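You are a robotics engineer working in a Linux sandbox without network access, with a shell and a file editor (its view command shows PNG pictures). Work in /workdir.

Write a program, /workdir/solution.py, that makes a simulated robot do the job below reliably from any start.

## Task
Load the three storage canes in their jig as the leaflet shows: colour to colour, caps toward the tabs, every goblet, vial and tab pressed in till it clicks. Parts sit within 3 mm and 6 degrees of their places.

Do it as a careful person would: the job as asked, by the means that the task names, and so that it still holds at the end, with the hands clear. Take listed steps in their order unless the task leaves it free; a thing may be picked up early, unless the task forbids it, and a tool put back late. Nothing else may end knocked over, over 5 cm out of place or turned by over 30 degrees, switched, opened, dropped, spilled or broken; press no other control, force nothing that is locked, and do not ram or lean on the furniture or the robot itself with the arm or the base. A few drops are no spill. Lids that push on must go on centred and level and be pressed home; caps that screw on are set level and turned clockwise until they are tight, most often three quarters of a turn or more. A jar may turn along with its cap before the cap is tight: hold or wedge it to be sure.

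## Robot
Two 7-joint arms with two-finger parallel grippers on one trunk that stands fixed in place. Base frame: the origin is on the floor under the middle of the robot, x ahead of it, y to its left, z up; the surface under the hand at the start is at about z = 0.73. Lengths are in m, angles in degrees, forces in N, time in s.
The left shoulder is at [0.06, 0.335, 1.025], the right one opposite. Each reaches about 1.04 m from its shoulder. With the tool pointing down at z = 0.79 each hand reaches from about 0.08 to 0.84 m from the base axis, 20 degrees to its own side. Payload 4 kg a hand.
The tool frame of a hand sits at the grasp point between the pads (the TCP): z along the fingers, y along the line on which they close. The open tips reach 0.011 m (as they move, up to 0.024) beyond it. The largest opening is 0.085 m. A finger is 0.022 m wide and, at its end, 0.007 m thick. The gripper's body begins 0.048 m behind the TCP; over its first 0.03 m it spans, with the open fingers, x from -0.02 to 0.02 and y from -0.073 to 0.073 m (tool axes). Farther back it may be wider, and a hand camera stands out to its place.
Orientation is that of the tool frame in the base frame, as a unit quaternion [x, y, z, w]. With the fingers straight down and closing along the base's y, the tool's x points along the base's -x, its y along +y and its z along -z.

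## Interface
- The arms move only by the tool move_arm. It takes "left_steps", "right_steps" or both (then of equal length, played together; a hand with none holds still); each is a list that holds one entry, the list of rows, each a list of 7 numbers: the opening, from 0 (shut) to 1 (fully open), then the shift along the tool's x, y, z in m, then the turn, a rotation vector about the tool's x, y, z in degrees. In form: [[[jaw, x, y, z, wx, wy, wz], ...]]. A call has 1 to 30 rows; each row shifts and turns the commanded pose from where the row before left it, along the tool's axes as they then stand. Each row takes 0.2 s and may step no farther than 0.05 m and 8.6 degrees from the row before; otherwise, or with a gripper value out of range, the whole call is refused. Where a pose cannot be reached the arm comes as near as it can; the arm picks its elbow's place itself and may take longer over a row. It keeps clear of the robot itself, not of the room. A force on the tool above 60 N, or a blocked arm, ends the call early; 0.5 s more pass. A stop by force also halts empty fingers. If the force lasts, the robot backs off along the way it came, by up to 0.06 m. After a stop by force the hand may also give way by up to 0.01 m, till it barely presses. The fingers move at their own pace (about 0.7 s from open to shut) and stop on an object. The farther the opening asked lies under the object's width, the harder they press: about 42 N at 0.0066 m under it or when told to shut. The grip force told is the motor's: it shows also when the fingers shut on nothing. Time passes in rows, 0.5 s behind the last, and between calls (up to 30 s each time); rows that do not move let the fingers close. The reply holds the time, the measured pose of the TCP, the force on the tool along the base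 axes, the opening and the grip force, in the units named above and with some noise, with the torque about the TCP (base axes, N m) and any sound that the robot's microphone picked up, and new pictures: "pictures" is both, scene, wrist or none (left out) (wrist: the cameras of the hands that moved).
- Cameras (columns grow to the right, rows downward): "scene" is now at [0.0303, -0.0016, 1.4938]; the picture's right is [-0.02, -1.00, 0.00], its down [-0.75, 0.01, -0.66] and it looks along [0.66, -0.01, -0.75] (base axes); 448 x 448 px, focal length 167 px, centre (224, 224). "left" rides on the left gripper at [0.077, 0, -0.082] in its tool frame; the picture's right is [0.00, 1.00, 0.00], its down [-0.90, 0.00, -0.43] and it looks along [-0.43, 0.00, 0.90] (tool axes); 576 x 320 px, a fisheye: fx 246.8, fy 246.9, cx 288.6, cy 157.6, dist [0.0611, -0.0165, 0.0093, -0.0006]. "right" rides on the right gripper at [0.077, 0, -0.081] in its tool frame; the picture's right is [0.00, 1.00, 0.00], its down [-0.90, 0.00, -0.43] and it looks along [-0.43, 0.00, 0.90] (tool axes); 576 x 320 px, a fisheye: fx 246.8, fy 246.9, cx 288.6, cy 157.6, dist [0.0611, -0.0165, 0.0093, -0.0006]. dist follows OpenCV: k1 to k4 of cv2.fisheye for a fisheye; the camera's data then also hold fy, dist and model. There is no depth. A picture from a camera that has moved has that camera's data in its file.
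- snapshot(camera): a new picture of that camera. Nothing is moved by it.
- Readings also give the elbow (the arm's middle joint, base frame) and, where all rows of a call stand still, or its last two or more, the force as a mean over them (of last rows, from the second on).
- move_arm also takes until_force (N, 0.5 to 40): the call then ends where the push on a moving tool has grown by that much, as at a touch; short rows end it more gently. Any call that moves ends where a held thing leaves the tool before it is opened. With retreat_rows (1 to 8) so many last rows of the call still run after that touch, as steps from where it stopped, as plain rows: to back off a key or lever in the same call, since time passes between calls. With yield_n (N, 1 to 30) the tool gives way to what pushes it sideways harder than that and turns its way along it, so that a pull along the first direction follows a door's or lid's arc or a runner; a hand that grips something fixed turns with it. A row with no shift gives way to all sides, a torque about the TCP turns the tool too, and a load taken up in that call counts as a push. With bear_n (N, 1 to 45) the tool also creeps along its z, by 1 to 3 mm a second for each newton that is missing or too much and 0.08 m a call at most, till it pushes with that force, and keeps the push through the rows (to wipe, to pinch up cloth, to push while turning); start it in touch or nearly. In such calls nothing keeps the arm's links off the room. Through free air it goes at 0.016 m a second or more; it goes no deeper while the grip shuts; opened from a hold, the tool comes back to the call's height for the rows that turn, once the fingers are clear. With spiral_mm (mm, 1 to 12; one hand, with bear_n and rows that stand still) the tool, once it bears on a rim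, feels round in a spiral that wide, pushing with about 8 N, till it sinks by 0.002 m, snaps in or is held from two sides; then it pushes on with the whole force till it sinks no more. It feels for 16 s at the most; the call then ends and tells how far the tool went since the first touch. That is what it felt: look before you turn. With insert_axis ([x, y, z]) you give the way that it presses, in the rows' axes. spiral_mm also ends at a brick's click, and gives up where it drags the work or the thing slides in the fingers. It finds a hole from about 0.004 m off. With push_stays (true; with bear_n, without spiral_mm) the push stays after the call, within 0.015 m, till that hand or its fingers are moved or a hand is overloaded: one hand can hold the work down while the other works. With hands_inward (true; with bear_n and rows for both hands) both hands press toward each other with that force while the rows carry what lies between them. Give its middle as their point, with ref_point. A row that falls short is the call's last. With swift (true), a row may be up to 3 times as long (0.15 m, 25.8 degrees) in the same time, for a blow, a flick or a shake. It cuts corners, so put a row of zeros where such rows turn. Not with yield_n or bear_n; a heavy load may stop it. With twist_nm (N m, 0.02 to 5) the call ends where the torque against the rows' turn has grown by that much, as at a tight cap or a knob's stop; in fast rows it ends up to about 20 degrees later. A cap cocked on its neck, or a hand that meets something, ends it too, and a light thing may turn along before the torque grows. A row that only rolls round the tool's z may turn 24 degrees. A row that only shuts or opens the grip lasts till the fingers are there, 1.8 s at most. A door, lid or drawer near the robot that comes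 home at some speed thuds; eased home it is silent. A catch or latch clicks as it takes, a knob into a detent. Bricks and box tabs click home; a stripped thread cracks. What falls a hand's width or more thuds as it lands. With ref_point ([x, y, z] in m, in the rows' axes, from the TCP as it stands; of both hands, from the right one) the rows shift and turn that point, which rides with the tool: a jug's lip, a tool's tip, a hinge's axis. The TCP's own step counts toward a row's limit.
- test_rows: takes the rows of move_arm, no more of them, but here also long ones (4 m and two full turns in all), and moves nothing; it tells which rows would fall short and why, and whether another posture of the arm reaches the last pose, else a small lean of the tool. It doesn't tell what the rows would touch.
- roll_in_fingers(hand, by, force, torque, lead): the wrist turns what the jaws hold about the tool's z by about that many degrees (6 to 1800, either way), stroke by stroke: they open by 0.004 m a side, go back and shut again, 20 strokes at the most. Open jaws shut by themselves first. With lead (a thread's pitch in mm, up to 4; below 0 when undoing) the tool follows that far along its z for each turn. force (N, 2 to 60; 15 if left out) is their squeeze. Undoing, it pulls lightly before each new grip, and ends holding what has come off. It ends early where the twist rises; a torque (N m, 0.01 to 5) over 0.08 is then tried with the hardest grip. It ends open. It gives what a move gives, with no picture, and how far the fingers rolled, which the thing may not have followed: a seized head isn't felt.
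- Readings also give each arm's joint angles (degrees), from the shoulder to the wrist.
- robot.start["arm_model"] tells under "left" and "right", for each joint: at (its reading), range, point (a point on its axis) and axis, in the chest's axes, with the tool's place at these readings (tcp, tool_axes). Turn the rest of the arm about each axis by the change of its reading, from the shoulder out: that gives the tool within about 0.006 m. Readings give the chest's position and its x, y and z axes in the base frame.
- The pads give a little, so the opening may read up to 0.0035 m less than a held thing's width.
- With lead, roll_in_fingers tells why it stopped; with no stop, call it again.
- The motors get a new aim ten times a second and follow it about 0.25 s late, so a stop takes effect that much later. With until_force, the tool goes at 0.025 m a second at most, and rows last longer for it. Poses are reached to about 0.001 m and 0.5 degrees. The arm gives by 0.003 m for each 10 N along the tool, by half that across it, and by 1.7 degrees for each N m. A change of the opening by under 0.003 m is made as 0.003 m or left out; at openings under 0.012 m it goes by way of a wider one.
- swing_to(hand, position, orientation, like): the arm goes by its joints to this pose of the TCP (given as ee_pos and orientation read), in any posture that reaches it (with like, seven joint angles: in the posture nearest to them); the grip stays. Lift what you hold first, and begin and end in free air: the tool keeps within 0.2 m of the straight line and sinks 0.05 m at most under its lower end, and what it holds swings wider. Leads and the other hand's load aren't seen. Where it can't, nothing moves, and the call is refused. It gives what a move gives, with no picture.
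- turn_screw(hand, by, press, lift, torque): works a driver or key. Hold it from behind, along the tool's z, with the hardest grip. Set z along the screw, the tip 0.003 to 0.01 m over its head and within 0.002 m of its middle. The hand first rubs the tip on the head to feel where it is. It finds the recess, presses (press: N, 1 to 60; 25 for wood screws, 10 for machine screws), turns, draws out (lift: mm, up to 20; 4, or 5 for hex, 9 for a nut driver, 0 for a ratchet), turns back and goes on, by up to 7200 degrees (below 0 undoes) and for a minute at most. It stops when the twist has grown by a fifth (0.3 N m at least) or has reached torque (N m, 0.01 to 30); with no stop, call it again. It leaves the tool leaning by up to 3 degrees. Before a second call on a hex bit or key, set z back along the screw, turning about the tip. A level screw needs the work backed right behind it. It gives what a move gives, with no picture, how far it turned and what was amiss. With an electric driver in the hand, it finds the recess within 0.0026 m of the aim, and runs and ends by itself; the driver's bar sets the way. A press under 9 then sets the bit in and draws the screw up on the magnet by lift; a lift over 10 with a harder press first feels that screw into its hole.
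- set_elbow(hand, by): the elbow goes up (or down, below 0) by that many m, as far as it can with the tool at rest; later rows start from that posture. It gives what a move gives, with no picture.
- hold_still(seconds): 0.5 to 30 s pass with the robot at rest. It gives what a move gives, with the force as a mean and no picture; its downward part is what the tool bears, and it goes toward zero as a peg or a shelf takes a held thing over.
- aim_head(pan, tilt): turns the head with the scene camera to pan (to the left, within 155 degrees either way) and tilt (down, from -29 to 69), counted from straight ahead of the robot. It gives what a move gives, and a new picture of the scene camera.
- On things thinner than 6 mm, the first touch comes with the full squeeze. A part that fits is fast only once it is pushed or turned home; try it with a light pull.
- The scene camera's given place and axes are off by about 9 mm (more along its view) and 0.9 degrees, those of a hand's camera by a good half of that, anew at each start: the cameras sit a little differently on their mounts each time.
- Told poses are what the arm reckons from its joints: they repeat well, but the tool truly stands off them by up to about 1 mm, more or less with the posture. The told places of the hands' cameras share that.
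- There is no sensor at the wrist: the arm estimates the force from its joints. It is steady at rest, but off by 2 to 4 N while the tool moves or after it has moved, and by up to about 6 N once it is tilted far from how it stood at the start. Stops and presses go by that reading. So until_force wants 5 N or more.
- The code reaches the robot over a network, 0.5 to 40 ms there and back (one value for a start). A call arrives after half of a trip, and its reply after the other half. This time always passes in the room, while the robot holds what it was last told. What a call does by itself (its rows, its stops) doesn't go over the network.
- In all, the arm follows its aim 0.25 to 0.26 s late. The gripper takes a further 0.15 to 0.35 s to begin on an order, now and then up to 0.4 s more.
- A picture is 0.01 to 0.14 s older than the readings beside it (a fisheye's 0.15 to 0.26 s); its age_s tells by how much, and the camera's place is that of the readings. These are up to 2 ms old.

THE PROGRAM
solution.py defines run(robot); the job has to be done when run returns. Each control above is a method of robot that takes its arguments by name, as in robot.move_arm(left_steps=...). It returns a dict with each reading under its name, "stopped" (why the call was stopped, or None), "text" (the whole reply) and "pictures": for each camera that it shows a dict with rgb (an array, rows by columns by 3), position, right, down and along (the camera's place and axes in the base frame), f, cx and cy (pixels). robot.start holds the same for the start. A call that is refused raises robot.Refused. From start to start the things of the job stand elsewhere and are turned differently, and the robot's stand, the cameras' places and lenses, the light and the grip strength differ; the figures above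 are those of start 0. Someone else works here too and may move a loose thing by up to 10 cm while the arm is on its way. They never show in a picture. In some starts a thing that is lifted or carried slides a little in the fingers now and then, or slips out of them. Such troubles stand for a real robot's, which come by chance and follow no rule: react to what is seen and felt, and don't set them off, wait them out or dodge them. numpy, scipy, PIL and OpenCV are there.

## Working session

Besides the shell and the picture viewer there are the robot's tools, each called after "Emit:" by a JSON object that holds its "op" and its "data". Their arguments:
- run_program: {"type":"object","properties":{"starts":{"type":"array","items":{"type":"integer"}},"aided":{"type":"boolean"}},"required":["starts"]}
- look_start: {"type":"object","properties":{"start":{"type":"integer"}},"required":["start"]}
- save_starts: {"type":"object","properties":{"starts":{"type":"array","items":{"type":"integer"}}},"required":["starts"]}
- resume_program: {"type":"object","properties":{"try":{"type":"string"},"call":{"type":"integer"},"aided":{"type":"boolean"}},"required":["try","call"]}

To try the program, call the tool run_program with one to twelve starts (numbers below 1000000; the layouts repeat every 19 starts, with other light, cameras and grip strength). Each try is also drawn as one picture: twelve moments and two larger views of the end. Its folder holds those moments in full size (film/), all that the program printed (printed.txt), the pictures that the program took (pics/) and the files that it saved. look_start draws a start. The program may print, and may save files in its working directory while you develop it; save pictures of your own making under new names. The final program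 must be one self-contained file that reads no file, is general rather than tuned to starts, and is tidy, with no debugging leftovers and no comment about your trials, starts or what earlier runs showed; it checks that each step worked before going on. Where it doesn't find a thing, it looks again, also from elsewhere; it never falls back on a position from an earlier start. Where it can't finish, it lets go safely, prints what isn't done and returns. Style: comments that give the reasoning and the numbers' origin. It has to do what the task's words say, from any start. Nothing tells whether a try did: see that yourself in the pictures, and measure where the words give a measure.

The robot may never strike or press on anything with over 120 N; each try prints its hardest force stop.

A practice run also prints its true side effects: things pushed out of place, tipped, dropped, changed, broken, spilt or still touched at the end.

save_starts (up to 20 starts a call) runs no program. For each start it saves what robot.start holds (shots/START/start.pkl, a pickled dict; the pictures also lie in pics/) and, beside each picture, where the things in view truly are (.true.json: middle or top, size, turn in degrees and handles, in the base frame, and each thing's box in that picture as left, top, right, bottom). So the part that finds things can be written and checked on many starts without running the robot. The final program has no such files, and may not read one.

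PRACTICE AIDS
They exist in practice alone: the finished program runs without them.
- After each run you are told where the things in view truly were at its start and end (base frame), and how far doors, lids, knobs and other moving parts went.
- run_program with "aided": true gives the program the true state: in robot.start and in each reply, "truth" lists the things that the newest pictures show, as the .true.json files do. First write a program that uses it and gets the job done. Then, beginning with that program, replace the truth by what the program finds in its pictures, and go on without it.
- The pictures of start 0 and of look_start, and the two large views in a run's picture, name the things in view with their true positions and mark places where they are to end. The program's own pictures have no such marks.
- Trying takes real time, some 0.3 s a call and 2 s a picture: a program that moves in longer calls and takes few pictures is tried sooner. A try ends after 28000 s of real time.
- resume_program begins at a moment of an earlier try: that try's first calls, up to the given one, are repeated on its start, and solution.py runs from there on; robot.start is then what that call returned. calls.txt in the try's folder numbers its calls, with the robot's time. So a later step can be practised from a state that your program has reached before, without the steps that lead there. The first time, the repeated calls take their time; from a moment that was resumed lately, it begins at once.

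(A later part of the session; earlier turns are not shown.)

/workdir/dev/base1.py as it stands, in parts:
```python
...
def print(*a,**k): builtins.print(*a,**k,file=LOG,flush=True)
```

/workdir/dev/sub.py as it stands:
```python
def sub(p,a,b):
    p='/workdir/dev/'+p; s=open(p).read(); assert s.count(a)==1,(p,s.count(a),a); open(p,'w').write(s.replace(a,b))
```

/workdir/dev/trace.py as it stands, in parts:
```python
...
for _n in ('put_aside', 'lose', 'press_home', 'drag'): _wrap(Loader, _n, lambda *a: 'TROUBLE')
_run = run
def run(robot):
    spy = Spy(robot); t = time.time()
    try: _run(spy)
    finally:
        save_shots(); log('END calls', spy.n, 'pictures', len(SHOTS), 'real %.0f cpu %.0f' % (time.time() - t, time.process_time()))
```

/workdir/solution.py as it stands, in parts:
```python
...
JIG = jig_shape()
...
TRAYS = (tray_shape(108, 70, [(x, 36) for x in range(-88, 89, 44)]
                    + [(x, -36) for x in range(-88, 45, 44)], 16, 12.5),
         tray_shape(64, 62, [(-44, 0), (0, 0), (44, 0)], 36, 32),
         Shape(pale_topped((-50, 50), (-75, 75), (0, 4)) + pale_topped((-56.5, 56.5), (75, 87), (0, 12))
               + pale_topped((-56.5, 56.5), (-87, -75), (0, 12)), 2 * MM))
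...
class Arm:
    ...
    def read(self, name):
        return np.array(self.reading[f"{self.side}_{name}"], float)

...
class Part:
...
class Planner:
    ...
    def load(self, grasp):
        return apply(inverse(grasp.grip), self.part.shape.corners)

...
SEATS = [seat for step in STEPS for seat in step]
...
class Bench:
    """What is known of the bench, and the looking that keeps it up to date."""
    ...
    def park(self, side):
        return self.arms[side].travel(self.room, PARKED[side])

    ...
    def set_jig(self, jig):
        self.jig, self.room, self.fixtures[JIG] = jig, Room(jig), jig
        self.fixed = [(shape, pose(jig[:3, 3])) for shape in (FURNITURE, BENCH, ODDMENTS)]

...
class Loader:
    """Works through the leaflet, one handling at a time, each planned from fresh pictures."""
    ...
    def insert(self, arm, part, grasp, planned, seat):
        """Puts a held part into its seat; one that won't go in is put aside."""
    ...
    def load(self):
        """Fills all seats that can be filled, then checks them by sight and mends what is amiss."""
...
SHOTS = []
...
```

```bash
cd /workdir && df -h . | tail -1 && du -sh runs && cat > dev/hooks.py <<'EOF'


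# ================= development hooks
import builtins, pickle, time, os
np.set_printoptions(precision=4, suppress=True, linewidth=200)
LOG = open('log.txt', 'w')
def log(*a): builtins.print(*a, file=LOG, flush=True)
def ps(T): return '%s ypr %s' % (np.round(T[:3, 3] * 1000, 1), np.round(Rotation.from_matrix(T[:3, :3]).as_euler('ZYX', degrees=True), 1))
def es(T): return '%s rot %s' % (np.round(T[:3, 3] * 1000, 2), np.round(Rotation.from_matrix(T[:3, :3]).as_rotvec(degrees=True), 2))
REPLIES = {}; STATES = {}
class Spy:
    def __init__(s, robot): s.r = robot; s.start = robot.start; s.Refused = robot.Refused; s.last = robot.start; s.n = 0; s.pics = 0; s.truth = None
    def __getattr__(s, name):
        f = getattr(s.r, name)
        def g(**k):
            try: r = f(**k)
            except s.Refused as e:
                log('   refused', name, str(e)[:150]); REPLIES.setdefault(('refused', s.n), []).append(name); raise
            s.n += 1
            REPLIES[s.n] = dict({a: b for a, b in r.items() if a not in ('arm_model', 'pictures')}, pictures={h: {a: b for a, b in p.items() if a != 'rgb'} for h, p in (r.get('pictures') or {}).items()}, call=name)
            if r.get('truth') is not None: s.truth = r['truth']['things'] if isinstance(r['truth'], dict) else r['truth']
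            if name == 'snapshot':
                s.pics += 1; log('   #%d snap' % s.n)
            else:
                s.last = r
                h = k.get('hand') or ('left' if 'left_steps' in k else 'right')
                extra = [l[:170] for l in r['text'].split('\n') if l and not l.startswith(('left_', 'right_', 'chest', 'head', 'clock', 'left joints', 'right joints', 'truth'))]
                log('   #%d %s %s t%.0f' % (s.n, name[:5], h[0], r['clock']), np.round(np.array(r[h + '_ee_pos']) * 1000, 1), 'F', r.get(h + '_mean force') or r[h + '_force'], 'w', r[h + '_width'], {a: b for a, b in k.items() if a in ('until_force', 'bear_n', 'spiral_mm', 'yield_n')} or '', extra or '')
            return r
        return g
def save_shots(): pickle.dump((REPLIES, STATES), open('record.pkl', 'wb'))
def get_state(b):
    P = lambda p: (p.kind, p.colour, p.frame, p.failures[:])
    return dict(jig=b.jig, fixtures=[((JIG, *TRAYS).index(k), f) for k, f in b.fixtures.items()], loose=[P(p) for p in b.loose], seated={tuple(s): P(p) for s, p in b.seated.items()}, working=b.working,
                arms={h: (a.aim, a.jaw, dict(a.camera.__dict__), {k: v for k, v in a.reading.items() if k not in ('pictures', 'arm_model')}) for h, a in b.arms.items()})
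def set_state(b, st):
    def P(k, c, f, fails): p = Part(k, c, f); p.failures = fails; return p
    b.set_jig(st['jig']); b.fixtures = {(JIG, *TRAYS)[k]: f for k, f in st['fixtures']}; b.loose = [P(*p) for p in st['loose']]; b.working = st['working']
    b.seated = {next(s for s in SEATS if s[:2] == k[:2] and abs(s.x - k[2]) < 3): P(*p) for k, p in st['seated'].items()}
    for h, (aim, jaw, cam, rd) in st['arms'].items(): a = b.arms[h]; a.aim, a.jaw, a.reading = aim, jaw, rd; a.camera.__dict__.update(cam)
EOF
python3 - <<'EOF'
import sys; sys.path.insert(0,'/workdir/dev')
from sub import sub
sub('trace.py','''_run = run
def run(robot):
    spy = Spy(robot); t = time.time()
    try: _run(spy)
    finally:
        save_shots(); log('END calls', spy.n, 'pictures', len(SHOTS), 'real %.0f cpu %.0f' % (time.time() - t, time.process_time()))
''','''def _keep(self):
    STATES[self.bench.robot.n] = get_state(self.bench); save_shots()
    self.count = getattr(self, 'count', 0) + 1
    if self.count > LIMIT: raise StopIteration
    return _next(self)
_next = Loader.next_handling; Loader.next_handling = _keep
LIMIT = 999; RESUME = None
_run = run
def run(robot):
    spy = Spy(robot); t = time.time()
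    try:
        if RESUME:
            st = pickle.load(open('/workdir/runs/%s/record.pkl' % RESUME[0], 'rb'))[1][RESUME[1]]; spy.n = RESUME[1]
            spy.start = dict(spy.start, pictures=pickle.load(open('/workdir/shots/0/start.pkl', 'rb'))['pictures'])
            bench = Bench(spy); set_state(bench, st); resumed(bench)
        else: _run(spy)
    except StopIteration: pass
    finally:
        save_shots(); log('END calls', spy.n, 'pictures', spy.pics, 'real %.0f cpu %.0f' % (time.time() - t, time.process_time()))
def resumed(bench): Loader(bench).load(); bench.park(bench.working)
''')
EOF
cat > dev/mk.sh <<'EOF'
#!/bin/bash
# usage: mk.sh 'python statements' [extra files]  -> solution.py with development hooks
cd /workdir; st="$1"; shift; cat dev/src/*.py dev/hooks.py dev/trace.py "$@" > solution.py; echo "$st" >> solution.py; python3 -m pyflakes solution.py 2>/dev/null | grep -v "imported but\|redefinition\|never used" ; python3 -c "compile(open('/workdir/solution.py').read(),'s','exec')"
EOF
dev/mk.sh 'LIMIT=6'; python3 -c "import pyflakes" 
```

```text
/dev/vda        252G  2.1G   80G   3% /
540M	runsTraceback (most recent call last):
  File "<string>", line 1, in <module>
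    import pyflakes
ModuleNotFoundError: No module named 'pyflakes'
```

Emit:
{"op": "run_program", "data": {"starts": [3]}}

```text
start 3: the program ran to its end; ended at 481 s after 313 calls; force stops 0; side effects: none; picture: runs/012_start3/film.png
truly, at the start (base frame, m): red storage cane middle [0.76, -0.05, 0.748], turned -90.0 degrees; blue storage cane middle [0.68, -0.05, 0.748], turned -90.0 degrees; green storage cane middle [0.72, -0.05, 0.748], turned -90.0 degrees; red straw goblet middle [0.642, -0.412, 0.736], turned 90.0 degrees; red practice vial middle [0.735, 0.249, 0.736], turned -45.0 degrees; red practice vial middle [0.352, 0.095, 0.736], turned 119.0 degrees; red practice vial middle [0.46, 0.028, 0.74], turned 19.0 degrees; red cane tab middle [0.691, -0.245, 0.736], turned 107.0 degrees; blue straw goblet middle [0.406, -0.311, 0.736], turned 40.0 degrees; blue practice vial middle [0.871, 0.233, 0.736], turned 134.0 degrees; blue practice vial middle [0.767, 0.193, 0.736], turned -90.0 degrees; blue practice vial middle [0.564, 0.25, 0.748], turned -4.0 degrees; blue cane tab middle [0.46, -0.405, 0.736], turned -98.0 degrees; green straw goblet middle [0.339, -0.125, 0.736], turned 137.0 degrees; green practice vial middle [0.644, 0.102, 0.736], turned -90.0 degrees; green practice vial middle [0.427, 0.187, 0.736], turned 126.0 degrees
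truly, at the end (base frame, m): red storage cane middle [0.511, -0.049, 0.754], turned -90.0 degrees; blue storage cane middle [0.557, -0.051, 0.754], turned -90.0 degrees; green storage cane middle [0.603, -0.051, 0.754], turned -90.0 degrees; red straw goblet middle [0.511, 0.039, 0.756], turned -90.0 degrees; red practice vial middle [0.735, 0.249, 0.736], turned -45.0 degrees; red practice vial middle [0.352, 0.095, 0.736], turned 119.0 degrees; red practice vial middle [0.46, 0.028, 0.74], turned 19.0 degrees; blue straw goblet middle [0.557, 0.037, 0.756], turned -90.0 degrees; blue practice vial middle [0.871, 0.233, 0.736], turned 134.0 degrees; blue practice vial middle [0.767, 0.193, 0.736], turned -90.0 degrees; blue practice vial middle [0.564, 0.25, 0.748], turned -4.0 degrees; green straw goblet middle [0.603, 0.037, 0.756], turned -90.0 degrees; green practice vial middle [0.644, 0.102, 0.736], turned -90.0 degrees; green practice vial middle [0.427, 0.187, 0.736], turned 126.0 degrees; green practice vial middle [0.594, 0.316, 0.736], turned -12.0 degrees; green cane tab middle [0.413, -0.074, 0.736], turned -165.0 degrees
```

```bash
cd /workdir; grep -v "^   #" runs/012_start3/log.txt; grep -n "=====" runs/012_start3/log.txt | sed -n 5,6p
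```

```text
>> survey 
<< survey True 18 loose 4 fixtures minq 0.58 (68s cpu)
>> handle =========== red cane [760.7 -49.3 741.8] ypr [-90.   -0.   -4.1] seat 0 call 71
<< best right SEAT cost 2.1 grasp 1.1 w10.0 open22.0 slant 5>10 tool [749.3 -78.3 767.8] ypr [-180.     5.9 -180. ] (1s cpu)
<< refit True 3 views q0.75 [759.9 -49.4 741.9] ypr [-89.9  -0.2  -2.7] (0s cpu)
<< best right SEAT cost 0.9 grasp 0.5 w10.0 open22.0 slant 7>10 tool [757.1 -78.2 770.4] ypr [-179.9    7.3 -179.8] (0s cpu)
last look 0.84 [-0.36 -0.51 -0.19] rot [-0.34 -0.44 -0.04]
<< pick ok (0s cpu)
held 0.66  [-0.63 -0.15  0.75] rot [-0.04  0.14 -0.14]
held 0.79  [-0.92 -0.07  0.91] rot [ 0.03  1.15 -0.04]
seat 0.45 [-0.11  0.02  1.09] rot [-0.2   0.19  0.  ]
landed -0.3
<< sits True Seat(kind='cane', colour=0, x=0, z=0) (0s cpu)
>> handle =========== blue cane [680.4 -48.9 741.8] ypr [-90.    0.   -0.5] seat 0 call 113
<< best right SEAT cost 0.2 grasp 0.2 w16.4 open28.4 slant 0>0 tool [680.6 -25.9 767.3] ypr [-90.    0.  179.5] (0s cpu)
<< refit True 3 views q0.65 [680.3 -49.4 741.3] ypr [-89.8  -0.4   1.2] (0s cpu)
<< best right SEAT cost 0.2 grasp 0.1 w16.4 open28.4 slant 1>0 tool [679.7 -26.2 766.6] ypr [ -89.8   -0.4 -178.8] (0s cpu)
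last look 0.80 [-0.5   0.6  -0.13] rot [ 0.21 -0.33  0.11]
<< pick ok (0s cpu)
held 0.83  [-0.37 -0.28 -0.09] rot [0.32 1.07 0.17]
held 0.82  [-0.51 -0.28  0.22] rot [-0.01  1.07  0.1 ]
seat 0.54 [ 0.51 -0.39  0.95] rot [-0.33  0.05 -0.01]
landed 0.5
<< sits True Seat(kind='cane', colour=1, x=0, z=0) (0s cpu)
>> handle =========== green cane [720.4 -49.2 741.5] ypr [-90.   -0.4   1.6] seat 0 call 154
<< best right SEAT cost 0.2 grasp 0.2 w16.4 open28.4 slant 1>0 tool [719.7 -78.  767.2] ypr [ -90.    -0.4 -178.4] (0s cpu)
<< refit True 3 views q0.72 [720.1 -49.6 742.8] ypr [-90.   -0.5   2.2] (0s cpu)
<< best right SEAT cost 0.2 grasp 0.2 w16.4 open28.4 slant 2>0 tool [719.2 -78.4 768.5] ypr [ -90.    -0.5 -177.8] (0s cpu)
last look 0.80 [-0.1  -0.19  0.71] rot [-0.23 -0.7   0.02]
<< pick ok (0s cpu)
held 0.75  [ 0.6  -0.61 -0.74] rot [-0.   -1.5   0.09]
held 0.78  [ 0.62 -0.64 -0.66] rot [ 0.04 -1.65  0.15]
seat 0.74 [-0.02 -0.29  1.02] rot [-0.19  0.09  0.01]
landed -0.3
<< sits True Seat(kind='cane', colour=2, x=0, z=0) (0s cpu)
>> handle =========== green goblet [ 338.6 -124.2  735.5] ypr [137.   -0.3  -0. ] seat -87.7 call 196
<< best right SEAT cost 0.0 grasp 0.0 w12.4 open24.4 slant 0>0 tool [ 338.7 -124.2  756.7] ypr [137.   -0.3 180. ] (0s cpu)
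<< refit True 3 views q0.78 [ 338.8 -124.   736.5] ypr [137.1  -0.4  -0. ] (0s cpu)
<< best right SEAT cost 0.0 grasp 0.0 w12.4 open24.4 slant 0>0 tool [ 338.9 -124.1  757.7] ypr [137.1  -0.4 180. ] (0s cpu)
last look 0.76 [-0.06  0.35  0.16] rot [-0.01  0.14 -0.32]
<< pick ok (0s cpu)
held 0.74  [ 0.17 -0.18 -0.45] rot [0.01 0.49 0.14]
held 0.84  [ 0.71 -0.26 -1.35] rot [0.01 1.09 0.1 ]
seat 0.73 [ 0.5  -0.13 -0.59] rot [-0.02  0.05  0.04]
landed 1.8
>> handle =========== blue goblet [ 406.7 -310.6  735.9] ypr [40.6 -1.  -0. ] seat -87.7 call 236
<< best right SEAT cost 0.0 grasp 0.0 w12.4 open24.4 slant 0>0 tool [ 406.4 -310.9  757.1] ypr [ 40.6  -1.  180. ] (0s cpu)
<< refit True 3 views q0.86 [ 406.4 -310.6  736.7] ypr [40.3 -0.4 -0. ] (0s cpu)
<< best right SEAT cost 0.0 grasp 0.0 w12.4 open24.4 slant 0>0 tool [ 406.3 -310.7  757.8] ypr [ 40.3  -0.4 180. ] (0s cpu)
last look 0.86 [-0.12  0.18  0.11] rot [ 0.    0.25 -0.23]
<< pick ok (0s cpu)
held 0.86  [ 1.17  0.01 -1.48] rot [0.01 1.22 0.23]
held 0.89  [ 1.16  0.05 -1.44] rot [0.   1.17 0.3 ]
seat 0.73 [-0.02 -0.17 -0.7 ] rot [-0.01  0.04  0.06]
landed 1.9
>> handle =========== red goblet [ 642.9 -410.9  736.7] ypr [90.  -0.6  0.1] seat -87.7 call 273
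<< best right SEAT cost 0.0 grasp 0.0 w12.4 open24.4 slant 0>0 tool [ 642.9 -411.1  757.9] ypr [ 90.   -0.6 180. ] (0s cpu)
<< refit True 3 views q0.84 [ 642.4 -410.8  736.1] ypr [89.8 -0.3  0.1] (0s cpu)
<< best right SEAT cost 0.0 grasp 0.0 w12.4 open24.4 slant 0>0 tool [ 642.4 -411.   757.3] ypr [ 89.8  -0.3 180. ] (0s cpu)
last look 0.82 [-0.84  0.42  0.09] rot [-0.01  0.21 -0.46]
<< pick ok (0s cpu)
held 0.87  [ 0.68 -0.64 -1.  ] rot [0.04 1.07 0.07]
held 0.87  [ 0.48 -0.69 -0.62] rot [0.04 0.83 0.05]
seat 0.65 [-0.55  0.4  -0.83] rot [0.01 0.07 0.04]
landed 1.3
END calls 313 pictures 68 real 391 cpu 79
282:>> handle =========== blue goblet [ 406.7 -310.6  735.9] ypr [40.6 -1.  -0. ] seat -87.7 call 236
329:>> handle =========== red goblet [ 642.9 -410.9  736.7] ypr [90.  -0.6  0.1] seat -87.7 call 273
```

```bash
cd /workdir && sed -n 282,329p runs/012_start3/log.txt | cut -c1-230; dev/mk.sh ''
```

```text
>> handle =========== blue goblet [ 406.7 -310.6  735.9] ypr [40.6 -1.  -0. ] seat -87.7 call 236
<< best right SEAT cost 0.0 grasp 0.0 w12.4 open24.4 slant 0>0 tool [ 406.4 -310.9  757.1] ypr [ 40.6  -1.  180. ] (0s cpu)
   #237 swing r t371 [ 406.3 -396.9  824.6] F [-0.1, 0.2, 0.7] w 0.0224  
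   #238 move_ r t372 [ 406.4 -396.9  824.6] F [-0.18, 0.26, 0.7] w 0.0224  
   #239 snap
   #240 swing r t374 [ 416.8 -301.2  823.8] F [-0.8, 1.0, -0.2] w 0.0224  
   #241 move_ r t374 [ 416.9 -301.5  824. ] F [-0.73, 0.99, -0.26] w 0.0224  
   #242 snap
   #243 swing r t376 [ 321.8 -297.7  823.7] F [0.0, 1.0, -1.7] w 0.0224  
   #244 move_ r t377 [ 321.8 -297.7  823.8] F [0.11, 0.84, -1.77] w 0.0224  
   #245 snap
<< refit True 3 views q0.86 [ 406.4 -310.6  736.7] ypr [40.3 -0.4 -0. ] (0s cpu)
<< best right SEAT cost 0.0 grasp 0.0 w12.4 open24.4 slant 0>0 tool [ 406.3 -310.7  757.8] ypr [ 40.3  -0.4 180. ] (0s cpu)
   #246 move_ r t378 [ 321.8 -297.7  823.8] F [0.11, 0.82, -1.79] w 0.0344  
   #247 move_ r t379 [ 321.8 -297.7  823.8] F [0.11, 0.82, -1.79] w 0.0244  
   #248 swing r t381 [ 406.  -311.1  824. ] F [-0.2, 0.3, -0.9] w 0.0244  
   #249 move_ r t383 [ 406.1 -310.9  788.2] F [0.4, 0.5, 0.1] w 0.0244 {'until_force': 9} 
   #250 move_ r t384 [ 406.2 -310.7  788.2] F [0.54, 0.44, 0.15] w 0.0244  
   #251 snap
last look 0.86 [-0.12  0.18  0.11] rot [ 0.    0.25 -0.23]
   #252 move_ r t384 [ 406.2 -310.8  782.5] F [0.2, -0.3, 0.0] w 0.0244  
   #253 move_ r t386 [ 406.8 -310.5  757.7] F [-0.7, -0.2, -0.5] w 0.0244 {'until_force': 7} 
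   #254 move_ r t388 [ 406.6 -310.3  757.8] F [-1.32, -0.37, -0.14] w 0.0124  
   #255 move_ r t389 [ 406.8 -310.4  772.3] F [-1.2, 0.6, -0.5] w 0.0124 {'until_force': 30} 
   #256 move_ r t391 [ 406.1 -311.1  827.9] F [-0.6, 0.7, -0.1] w 0.0124  
<< pick ok (0s cpu)
   #257 swing r t401 [557.2  37.  827.6] F [-0.8, 0.1, 0.0] w 0.0124  
   #258 move_ r t402 [580.4  37.4 803.8] F [0.0, 1.2, -0.4] w 0.0124  
   #259 move_ r t402 [580.5  37.2 803.3] F [-0.05, 1.05, -0.5] w 0.0124  
   #260 snap
   #261 move_ r t404 [534.   37.7 804.1] F [1.4, 1.3, 0.8] w 0.0124  
   #262 move_ r t405 [534.5  37.3 803.2] F [1.4, 1.63, 0.35] w 0.0124  
   #263 snap
held 0.86  [ 1.17  0.01 -1.48] rot [0.01 1.22 0.23]
held 0.89  [ 1.16  0.05 -1.44] rot [0.   1.17 0.3 ]
seat 0.73 [-0.02 -0.17 -0.7 ] rot [-0.01  0.04  0.06]
   #264 move_ r t406 [556.8  36.2 803.7] F [0.2, 1.4, -0.1] w 0.0124  
   #265 move_ r t407 [557.3  36.4 793.5] F [0.2, 0.6, -0.1] w 0.0124  
   #266 move_ r t409 [557.4  36.4 780.1] F [-0.5, -0.2, 0.2] w 0.0124 {'until_force': 7} 
landed 1.9
   #267 move_ r t410 [557.2  36.3 778.9] F [-0.8, -0.09, 0.05] w 0.0124  
   #268 move_ r t411 [557.6  36.5 777.8] F [-1.05, 0.34, 1.41] w 0.0124  
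   #269 move_ r t412 [557.1  37.2 778.1] F [-1.91, 0.68, 5.2] w 0.0124  ['heard: snap']
   #270 move_ r t413 [557.1  37.  778.1] F [-0.6, 2.0, 2.5] w 0.0124  
   #271 move_ r t414 [556.8  35.9 776.9] F [-0.57, 1.24, 0.96] w 0.0224  
   #272 move_ r t415 [557.3  36.8 797.7] F [0.4, 0.1, 0.5] w 0.0224  
   #273 move_ r t417 [557.6  36.9 824.9] F [-0.4, 0.2, 0.4] w 0.0224  
>> handle =========== red goblet [ 642.9 -410.9  736.7] ypr [90.  -0.6  0.1] seat -87.7 call 273
```

Emit:
{"op": "run_program", "data": {"starts": [3,0]}}

```text
start 3: the program ran to its end; ended at 2205 s after 1362 calls; force stops 0; side effects: none; picture: runs/013_start3/film.png
truly, at the start (base frame, m): red storage cane middle [0.76, -0.05, 0.748], turned -90.0 degrees; blue storage cane middle [0.68, -0.05, 0.748], turned -90.0 degrees; green storage cane middle [0.72, -0.05, 0.748], turned -90.0 degrees; red straw goblet middle [0.642, -0.412, 0.736], turned 90.0 degrees; red practice vial middle [0.735, 0.249, 0.736], turned -45.0 degrees; red practice vial middle [0.352, 0.095, 0.736], turned 119.0 degrees; red practice vial middle [0.46, 0.028, 0.74], turned 19.0 degrees; red cane tab middle [0.691, -0.245, 0.736], turned 107.0 degrees; blue straw goblet middle [0.406, -0.311, 0.736], turned 40.0 degrees; blue practice vial middle [0.871, 0.233, 0.736], turned 134.0 degrees; blue practice vial middle [0.767, 0.193, 0.736], turned -90.0 degrees; blue practice vial middle [0.564, 0.25, 0.748], turned -4.0 degrees; blue cane tab middle [0.46, -0.405, 0.736], turned -98.0 degrees; green straw goblet middle [0.339, -0.125, 0.736], turned 137.0 degrees; green practice vial middle [0.644, 0.102, 0.736], turned -90.0 degrees; green practice vial middle [0.427, 0.187, 0.736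], turned 126.0 degrees
truly, at the end (base frame, m): red storage cane middle [0.511, -0.051, 0.754], turned -90.0 degrees; blue storage cane middle [0.557, -0.05, 0.754], turned -90.0 degrees; green storage cane middle [0.603, -0.051, 0.754], turned -90.0 degrees; red straw goblet middle [0.511, 0.037, 0.756], turned -90.0 degrees; red practice vial middle [0.511, -0.041, 0.756], turned -90.0 degrees; red practice vial middle [0.511, -0.093, 0.756], turned -90.0 degrees; red practice vial middle [0.511, -0.145, 0.756], turned -90.0 degrees; red cane tab middle [0.511, -0.182, 0.759], turned -90.0 degrees; blue straw goblet middle [0.557, 0.038, 0.756], turned -90.0 degrees; blue practice vial middle [0.557, -0.092, 0.756], turned -90.0 degrees; blue practice vial middle [0.557, -0.04, 0.756], turned -89.0 degrees; blue practice vial middle [0.557, -0.144, 0.756], turned -90.0 degrees; blue cane tab middle [0.557, -0.181, 0.759], turned -90.0 degrees; green straw goblet middle [0.603, 0.037, 0.756], turned -90.0 degrees; green practice vial middle [0.603, -0.145, 0.756], turned -90.0 degrees; green practice vial middle [0.603, -0.093, 0.756], turned -90.0 degrees
solution.py:2019: UserWarning: Gimbal lock detected. Setting third angle to zero since it is not possible to uniquely determine all angles.
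  if before: log('>>', name, before(self, *a, **k))
solution.py:2021: UserWarning: Gimbal lock detected. Setting third angle to zero since it is not possible to uniquely determine all angles.
  if after: log('<<', name, after(r, self, *a, **k), '(%.0fs cpu)' % (time.process_time() - t))

start 0: the program ran to its end; ended at 2007 s after 1312 calls; force stops 0; side effects: none; picture: runs/013_start0/film.png
truly, at the start (base frame, m): red storage cane middle [0.81, -0.05, 0.748], turned -90.0 degrees; blue storage cane middle [0.73, -0.05, 0.748], turned -90.0 degrees; green storage cane middle [0.77, -0.05, 0.748], turned -90.0 degrees; red straw goblet middle [0.475, -0.047, 0.736], turned -49.0 degrees; red practice vial middle [0.479, 0.148, 0.736], turned 131.0 degrees; red practice vial middle [0.702, 0.236, 0.74], turned -132.0 degrees; red practice vial middle [0.36, -0.005, 0.736], turned 154.0 degrees; red cane tab middle [0.507, -0.26, 0.736], turned 45.0 degrees; blue straw goblet middle [0.563, -0.389, 0.739], turned -112.0 degrees; blue practice vial middle [0.675, 0.118, 0.744], turned -1.0 degrees; blue practice vial middle [0.477, 0.267, 0.736], turned -66.0 degrees; blue practice vial middle [0.59, -0.133, 0.744], turned 97.0 degrees; blue cane tab middle [0.695, -0.198, 0.736], turned -75.0 degrees; green straw goblet middle [0.672, -0.045, 0.744], turned -96.0 degrees; green practice vial middle [0.774, 0.231, 0.736], turned -80.0 degrees; green practice vial middle [0.623, -0.064, 0.744], turned -95.0 degrees
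truly, at the end (base frame, m): red storage cane middle [0.561, -0.051, 0.754], turned -90.0 degrees; blue storage cane middle [0.607, -0.051, 0.754], turned -90.0 degrees; green storage cane middle [0.653, -0.051, 0.754], turned -90.0 degrees; red straw goblet middle [0.561, 0.037, 0.756], turned -90.0 degrees; red practice vial middle [0.561, -0.093, 0.756], turned -90.0 degrees; red practice vial middle [0.561, -0.041, 0.756], turned -89.0 degrees; red practice vial middle [0.561, -0.145, 0.756], turned -90.0 degrees; red cane tab middle [0.561, -0.182, 0.759], turned 89.0 degrees; blue straw goblet middle [0.607, 0.037, 0.756], turned -90.0 degrees; blue practice vial middle [0.607, -0.145, 0.756], turned -90.0 degrees; blue practice vial middle [0.607, -0.041, 0.756], turned -90.0 degrees; blue practice vial middle [0.607, -0.093, 0.756], turned -90.0 degrees; blue cane tab middle [0.607, -0.182, 0.759], turned 91.0 degrees; green straw goblet middle [0.653, 0.037, 0.756], turned -90.0 degrees; green practice vial middle [0.653, -0.041, 0.756], turned -90.0 degrees; green practice vial middle [0.653, -0.093, 0.756], turned -90.0 degrees
solution.py:2019: UserWarning: Gimbal lock detected. Setting third angle to zero since it is not possible to uniquely determine all angles.
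  if before: log('>>', name, before(self, *a, **k))
```

```bash
cd /workdir; for s in 3 0; do echo "--- $s"; grep -v "^   #" runs/013_start$s/log.txt | grep -c TROUBLE; grep -E "=====|TROUBLE|END|landed|refused" runs/013_start$s/log.txt | cut -c1-150 | sed 's/>> handle ===========//'; done
```

```text
--- 3
12
 red cane [760.8 -49.1 741.6] ypr [-90.   -0.2  -3.9] seat 0 call 71
landed 0.1
 blue cane [680.3 -49.3 742.1] ypr [-89.9   0.2  -0.5] seat 0 call 113
landed -0.5
 green cane [720.2 -49.2 741.3] ypr [-90.   -0.1   1.6] seat 0 call 154
landed 1.1
 green goblet [ 339.  -124.2  736.3] ypr [137.5   0.4   0. ] seat -87.7 call 196
landed 1.5
 blue goblet [ 406.7 -310.5  735.8] ypr [40.5 -1.  -0. ] seat -87.7 call 231
landed 3.0
 red goblet [ 643.1 -411.1  736.5] ypr [89.8 -0.5 -0.1] seat -87.7 call 273
landed 2.3
 red vial [733.8 250.6 737.4] ypr [-44.9   0.8  -0. ] seat -11 call 313
landed 2.1
 red vial [352.   94.8 736. ] ypr [119.2   0.3   0. ] seat 41 call 352
landed 2.2
 red vial [459.7  27.8 740. ] ypr [ 19.8 -11.1   0.6] seat 93 call 397
landed 2.0
 blue vial [563.3 250.6 748.8] ypr [-3.7  0.1 -0.2] seat -11 call 442
>> lose TROUBLE
>> search TROUBLE blue vial
 blue vial [870.6 234.2 736.9] ypr [134.6  -0.6   0. ] seat -11 call 476
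>> put_aside TROUBLE
 blue vial [870.4 234.3 736.2] ypr [134.6   0.    0. ] seat -11 call 500
 blue vial [766.1 194.3 736.8] ypr [-89.4  -0.   -0.2] seat -11 call 528
landed 1.7
 blue vial [583.2 128.8 736.7] ypr [ 2.   0.1 -0.1] seat 41 call 573
 blue vial [417.5  30.4 736.2] ypr [-89.9   0.    0. ] seat 41 call 598
landed 2.2
 blue vial [337.7 -29.7 736.2] ypr [-90.   0.   0.] seat 93 call 632
landed 1.6
 green vial [593.7 316.8 736.8] ypr [-12.3   0.   -0. ] seat -11 call 673
landed 1.9
 green vial [426.6 187.  736.1] ypr [126.2   0.4   0. ] seat 41 call 708
landed 1.2
 green vial [643.8 103.  736.1] ypr [-90.5   1.6  -0.1] seat 93 call 750
 green vial [417.4  29.9 736.2] ypr [-90.1   0.    0. ] seat 93 call 775
landed 1.2
 green tab [413.2 -74.2 736.2] ypr [39.9 81.4 26.2] seat 131.2 call 810
   refused swing_to it found no way there; nothing moved
 green tab [416.5 -29.7 738.5] ypr [-89.9  -0.    0. ] seat 131.2 call 836
>> put_aside TROUBLE
 green tab [416.8 -29.  738.5] ypr [-89.8   0.   -0. ] seat 131.2 call 863
>> put_aside TROUBLE
 green tab [417.7 -30.3 738.5] ypr [-90.  -0.   0.] seat 131.2 call 889
landed 2.5
 red tab [ 692.4 -244.4  735. ] ypr [ 17.1 -14.4  77. ] seat 131.2 call 931
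>> lose TROUBLE
>> search TROUBLE red tab
 red tab [435.3 -81.6 740.3] ypr [134.1 -86.3 -40.7] seat 131.2 call 967
 red tab [417.4 -89.9 738. ] ypr [179.8  -0.  -90. ] seat 131.2 call 992
>> lose TROUBLE
>> search TROUBLE red tab
 red tab [ 326.1 -188.   733.9] ypr [-110.    20.4 -179.4] seat 131.2 call 1026
 red tab [416.6 -30.2 738.5] ypr [-134.6    0.    -0. ] seat 131.2 call 1062
landed 6.2
landed 6.0
landed 6.1
>> put_aside TROUBLE
 red tab [417.3 -29.3 738.5] ypr [-89.8   0.   -0. ] seat 131.2 call 1121
landed 1.6
>> press_home TROUBLE
 blue tab [ 461.1 -404.8  734.7] ypr [ 39.   83.8 -43.5] seat 131.2 call 1186
 blue tab [417.1 -89.6 736. ] ypr [-89.9  90.    0. ] seat 131.2 call 1212
>> search TROUBLE blue tab
 blue tab [418.9 -83.9 736.4] ypr [-85.4   3.9   2.8] seat 131.2 call 1233
 blue tab [417.1 -89.9 738.5] ypr [ 0.  0. -0.] seat 131.2 call 1268
 blue tab [417.2 -89.9 738.5] ypr [ 0.  0. -0.] seat 131.2 call 1294
 blue tab [414.5 -89.3 726.2] ypr [88.9 -0.1 93.8] seat 131.2 call 1303
landed 2.5
END calls 1361 pictures 244 real 2058 cpu 263
--- 0
5
 green goblet [672.9 -45.3 744.1] ypr [-96.    0.1   0. ] seat None call 71
>> drag TROUBLE
 green goblet [682.5 -46.5 745.1] ypr [-95.9   0.4   0. ] seat None call 97
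 blue vial [ 590.7 -133.6  744.7] ypr [96.6  0.9  0.1] seat None call 122
 blue vial [675.3 117.7 745.2] ypr [-0.8  0.9  0. ] seat None call 147
 green vial [575.1  65.5 744.4] ypr [89.7 -1.  -0.2] seat None call 173
 green vial [623.7 -64.3 744.6] ypr [-95.4  -0.    0. ] seat None call 198
 red cane [810.8 -50.  742.3] ypr [-89.9   0.1  -3.7] seat 0 call 224
>> put_aside TROUBLE
 red cane [538.4 -48.9 730. ] ypr [-89.8   0.    0. ] seat 0 call 257
landed -0.1
 blue cane [730.8 -50.4 741.9] ypr [-90.    0.1  -0.8] seat 0 call 299
landed 2.8
 green cane [770.9 -50.3 741.9] ypr [-90.   -0.2  -0.8] seat 0 call 341
landed 0.4
 red goblet [475.2 -46.8 736. ] ypr [-48.6  -0.6   0. ] seat -87.7 call 383
landed 1.2
 green goblet [ 408.  -130.5  736.2] ypr [-90.1   0.    0. ] seat -87.7 call 424
landed 1.8
 blue goblet [ 563.4 -388.9  738.8] ypr [-112.3    3.4   -0. ] seat -87.7 call 471
landed 1.7
 red vial [702.5 236.6 740.3] ypr [-131.8    3.     0. ] seat -11 call 508
landed 1.4
 red vial [479.5 148.2 736.2] ypr [131.1   0.6  -0. ] seat 41 call 552
landed 1.5
 red vial [360.7  -5.1 736.3] ypr [154.3   0.5   0. ] seat 93 call 592
landed 1.9
 blue vial [477.1 267.4 736.2] ypr [-65.7   1.3   0. ] seat -11 call 634
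landed 1.0
 blue vial [407.2  69.7 736.2] ypr [-90.   0.   0.] seat 41 call 679
landed 1.2
 blue vial [348.2 -89.4 736.2] ypr [-90.   0.   0.] seat 93 call 720
landed 1.2
 green vial [774.6 231.9 737.7] ypr [-79.9   1.3  -0. ] seat -11 call 762
landed 1.4
 green vial [348.5 150.3 736.2] ypr [-90.   0.   0.] seat 41 call 809
landed 1.4
 green vial [ 467.8 -150.5  736.2] ypr [-90.2   0.    0. ] seat 93 call 852
landed 1.6
 blue tab [ 696.  -197.6  736.8] ypr [90.  84.  11.7] seat 131.2 call 892
 blue tab [447.5 -30.7 736. ] ypr [-89.7  90.    0. ] seat 131.2 call 917
 blue tab [407.9 -70.5 738.5] ypr [-90.  -0.   0.] seat 131.2 call 943
 blue tab [407.6 -70.7 738. ] ypr [ 0.2  0.  90. ] seat 131.2 call 969
   refused swing_to it found no way there; nothing moved
 blue tab [407.4  10.2 738.5] ypr [-135.   -0.   -0.] seat 131.2 call 996
landed 1.8
 red tab [ 508.4 -259.2  735.8] ypr [-51.2  87.1  83.7] seat 131.2 call 1040
 red tab [407.5 -70.5 738.5] ypr [-90.  -0.   0.] seat 131.2 call 1067
landed 1.6
>> press_home TROUBLE
 red tab [ 561.5 -181.3  758.5] ypr [-90.  -0.   0.] seat 131.2 call 1136
landed 1.1
>> press_home TROUBLE
 green tab [ 725.6 -321.8  736.1] ypr [-78.4  84.7  61.3] seat 131.2 call 1194
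 green tab [407.6 -70.3 738.5] ypr [-90.1  -0.   -0. ] seat 131.2 call 1220
landed 8.6
landed 1.2
>> press_home TROUBLE
END calls 1311 pictures 210 real 1850 cpu 194
```

View /workdir/runs/013_start0/film.png

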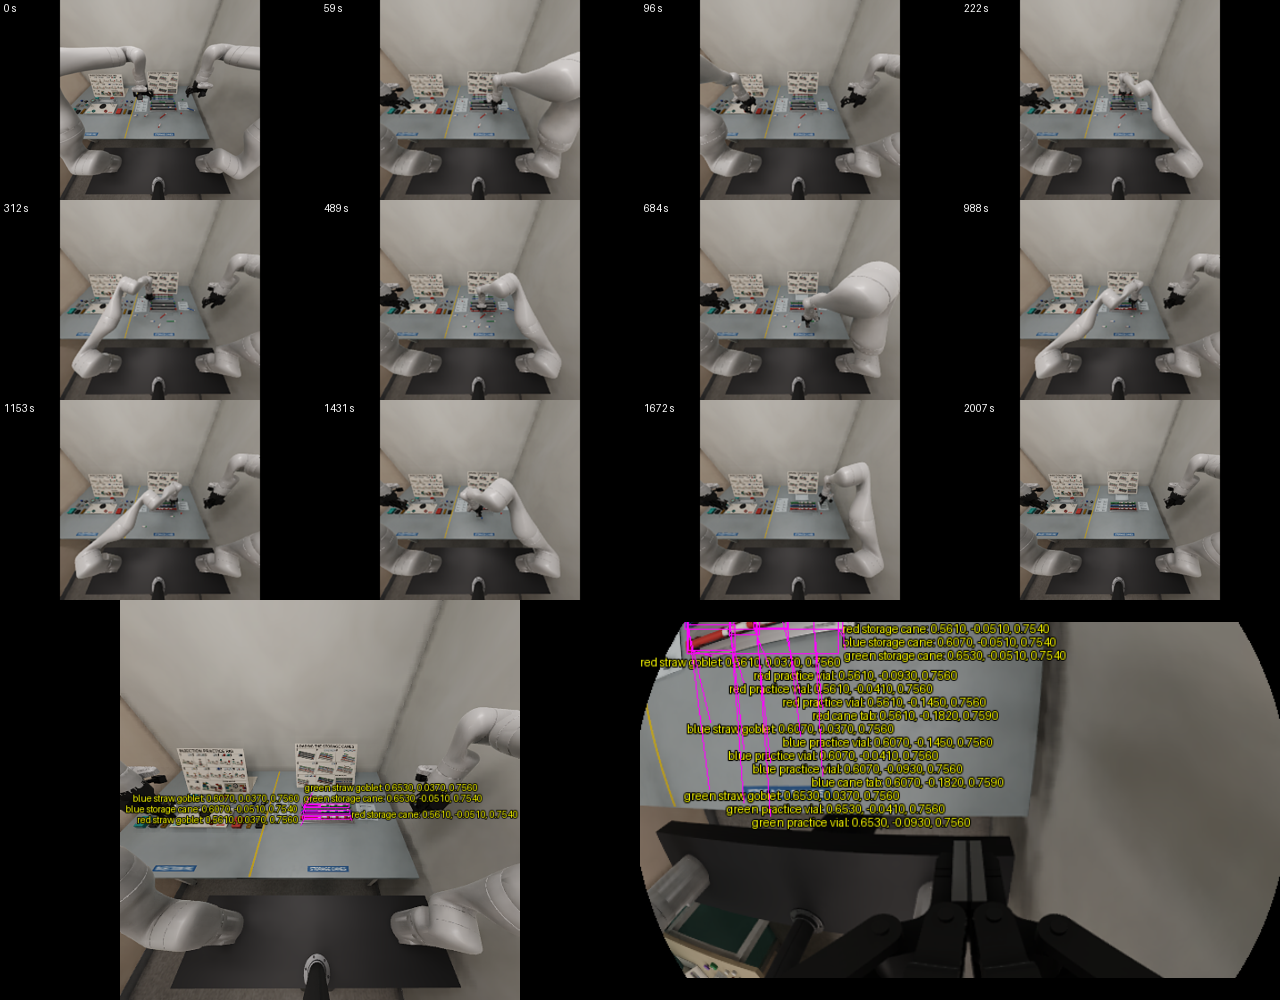

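```bash
cd /workdir && cat > dev/seg.sh <<'EOF'
#!/bin/bash
# usage: seg.sh run from to  -> log between calls
awk -v a=$2 -v b=$3 '{ if (match($0,/^   #[0-9]+/)) n=substr($0,5,RLENGTH-4)+0; if (n>=a && n<=b) print }' /workdir/runs/$1/log.txt | grep -v "^   #[0-9]* snap$" | sed "s/{'until_force': \([0-9]*\)}/uf\1/; s/ move_ / m /; s/ (0s cpu)//; s/  */ /g" | cut -c1-${4:-210}
EOF
chmod +x dev/seg.sh; dev/seg.sh 013_start3 442 500
```

```text
 #442 m l t687 [ 511.8 -152.8 824.8] F [-0.4, -1.5, -1.1] w 0.022 
>> handle =========== blue vial [563.3 250.6 748.8] ypr [-3.7 0.1 -0.2] seat -11 call 442
<< best left SEAT cost 1.3 grasp 1.3 w12.4 open20.4 slant 0>0 tool [573.2 247.9 770. ] ypr [176.3 -0.1 180. ] (1s cpu)
 #443 swing l t690 [624. 312.5 837.4] F [-0.7, -1.5, 0.1] w 0.022 
 #444 m l t691 [623.7 312.1 837.3] F [-0.91, -1.52, 0.32] w 0.022 
 #446 swing l t693 [549.2 251.2 836.9] F [-1.1, -0.2, 0.4] w 0.022 
 #447 m l t694 [549.5 251.6 836.8] F [-1.05, -0.04, 0.5] w 0.022 
 #449 swing l t695 [615.3 181.7 837. ] F [-0.5, 0.1, 0.0] w 0.022 
 #450 m l t696 [615.3 182.1 837.1] F [-0.65, 0.23, 0.0] w 0.022 
<< refit True 3 views q0.91 [563.3 250.6 748.2] ypr [-3.7 -0.5 -0.2]
<< best left SEAT cost 1.4 grasp 1.4 w12.4 open20.4 slant 0>0 tool [573. 248. 769.4] ypr [ -3.7 -0.5 -180. ] (1s cpu)
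 #452 m l t698 [615.3 182.1 837.2] F [-0.66, 0.23, 0.01] w 0.03 
 #453 m l t699 [615.3 182.1 837.2] F [-0.67, 0.24, -0.01] w 0.02 
 #454 swing l t708 [573.3 248.3 824.4] F [0.2, 0.7, -0.7] w 0.02 
 #455 m l t710 [573.3 247. 799.7] F [-0.3, -1.0, -1.1] w 0.02 uf9 
 #456 m l t711 [573.3 246.9 800.1] F [-0.41, -0.92, -1.22] w 0.02 
last look 0.93 [ 0.13 0.21 -0.37] rot [ 0. -0.32 0.08]
 #458 m l t712 [574.1 247. 795.1] F [0.0, -0.6, -0.8] w 0.02 
 #459 m l t713 [574.6 246.4 770.1] F [0.6, -1.0, 0.5] w 0.02 uf7 
 #460 m l t715 [574.7 246.4 770.1] F [0.41, -0.86, 0.36] w 0.0124 
 #461 m l t716 [574.3 246.6 785.9] F [-0.5, -1.3, -1.2] w 0.0124 uf30 
 #462 m l t718 [573.7 246.7 828.2] F [-0.3, -0.5, -1.1] w 0.0124 
<< pick ok
 #463 swing l t720 [588.3 132.2 827.5] F [-1.1, -1.7, -1.0] w 0.0 ['stopped (left hand): the held thing left the tool; the commanded pose is now the measured one']
>> lose TROUBLE
 #464 m l t721 [590.3 136.7 848.3] F [0.2, -1.4, -1.2] w 0.0 
>> search TROUBLE blue vial
 #465 swing l t728 [657.5 194. 898.4] F [-0.8, -1.1, -1.2] w 0.0 
 #466 m l t728 [657.3 193.9 898.1] F [-0.76, -1.04, -1.17] w 0.0 
 #468 swing l t730 [657. 53.8 897.8] F [-0.5, 0.0, -0.6] w 0.0 
 #469 m l t730 [656.9 53.9 897.7] F [-0.5, 0.11, -0.56] w 0.0 
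 #471 swing l t733 [517.7 53.4 898. ] F [-0.6, 0.2, -0.7] w 0.0 
 #472 m l t734 [517.8 53.4 897.9] F [-0.61, 0.13, -0.6] w 0.0 
 #474 swing l t736 [517. 194.3 898.1] F [-0.7, -1.3, -0.9] w 0.0 
 #475 m l t736 [517. 194. 898.] F [-0.78, -1.2, -0.84] w 0.0 
<< refit True 4 views q0.81 [583.2 128.8 736.7] ypr [ 2. 0.1 -0.1]
>> handle =========== blue vial [870.6 234.2 736.9] ypr [134.6 -0.6 0. ] seat -11 call 476
<< best left bench cost 7.1 grasp 2.9 w12.4 open24.4 slant 29>30 tool [862.2 242.6 759. ] ypr [134.6 29.4 180. ] (1s cpu)
 #477 swing l t748 [790.4 291.4 824.7] F [-1.3, -1.0, -1.1] w 0.0 
 #478 m l t749 [790.4 291.4 825. ] F [-1.25, -1.06, -1.08] w 0.0 
 #480 swing l t750 [840.9 225.3 824.3] F [-0.6, -0.5, -1.2] w 0.0 
 #481 m l t751 [841.1 225.5 825.1] F [-0.38, -0.39, -1.04] w 0.0 
 #483 swing l t752 [892.1 293.9 828.4] F [-2.2, -1.4, -1.4] w 0.0 
 #484 m l t753 [892. 293.9 828.4] F [-2.15, -1.31, -1.67] w 0.0 
<< refit True 3 views q0.89 [870.3 233.8 736.7] ypr [134.6 0.5 0. ]
<< best left bench cost 7.1 grasp 3.0 w12.4 open24.4 slant 20>20 tool [853.2 251.2 758.4] ypr [134.6 20.5 180. ] (1s cpu)
 #486 m l t756 [892. 293.9 828.3] F [-2.16, -1.32, -1.65] w 0.0248 
 #487 swing l t768 [846.2 258.6 826.7] F [-1.8, 0.5, -1.9] w 0.0248 
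 #488 m l t770 [847. 257.3 786.5] F [-0.6, -0.7, -1.0] w 0.0248 uf9 
 #489 m l t771 [847.2 257.5 787. ] F [-0.57, -0.62, -1.01] w 0.0248 
last look 0.93 [-0.09 0.11 -0.07] rot [0.01 0.13 0.02]
 #491 m l t772 [848.2 256.7 782.3] F [-0.2, -0.3, -0.9] w 0.0248 
 #492 m l t774 [854.7 250. 759.3] F [-1.4, 0.5, -0.6] w 0.0248 uf7 
 #493 m l t775 [854.6 250.1 759.2] F [-1.34, 0.52, -0.58] w 0.0124 
 #494 m l t776 [854.6 250. 773.9] F [-1.2, -0.3, -2.5] w 0.0124 uf30 
 #495 m l t779 [854.6 249.9 827.7] F [-0.7, 0.4, -1.6] w 0.0124 
<< pick ok
>> put_aside TROUBLE
 #496 m l t782 [854.3 250.2 772.5] F [-1.3, -0.2, -0.8] w 0.0124 uf9 
 #497 m l t784 [854.5 250.5 759.1] F [-2.2, 0.4, 2.8] w 0.0124 uf6 
 #498 m l t785 [854.7 250.7 756.9] F [-1.62, 0.14, 1.18] w 0.022 
 #499 m l t786 [849.3 255.3 775.4] F [-0.6, 0.3, -1.9] w 0.0224 
 #500 m l t788 [849.2 254.7 824.6] F [-2.1, -0.7, -1.5] w 0.0224 
>> handle =========== blue vial [870.4 234.3 736.2] ypr [134.6 0. 0. ] seat -11 call 500
<< best left bench cost 7.1 grasp 2.9 w12.4 open24.4 slant 30>30 tool [861.9 242.9 758.1] ypr [ 134.6 30. -180. ] (1s cpu)
```

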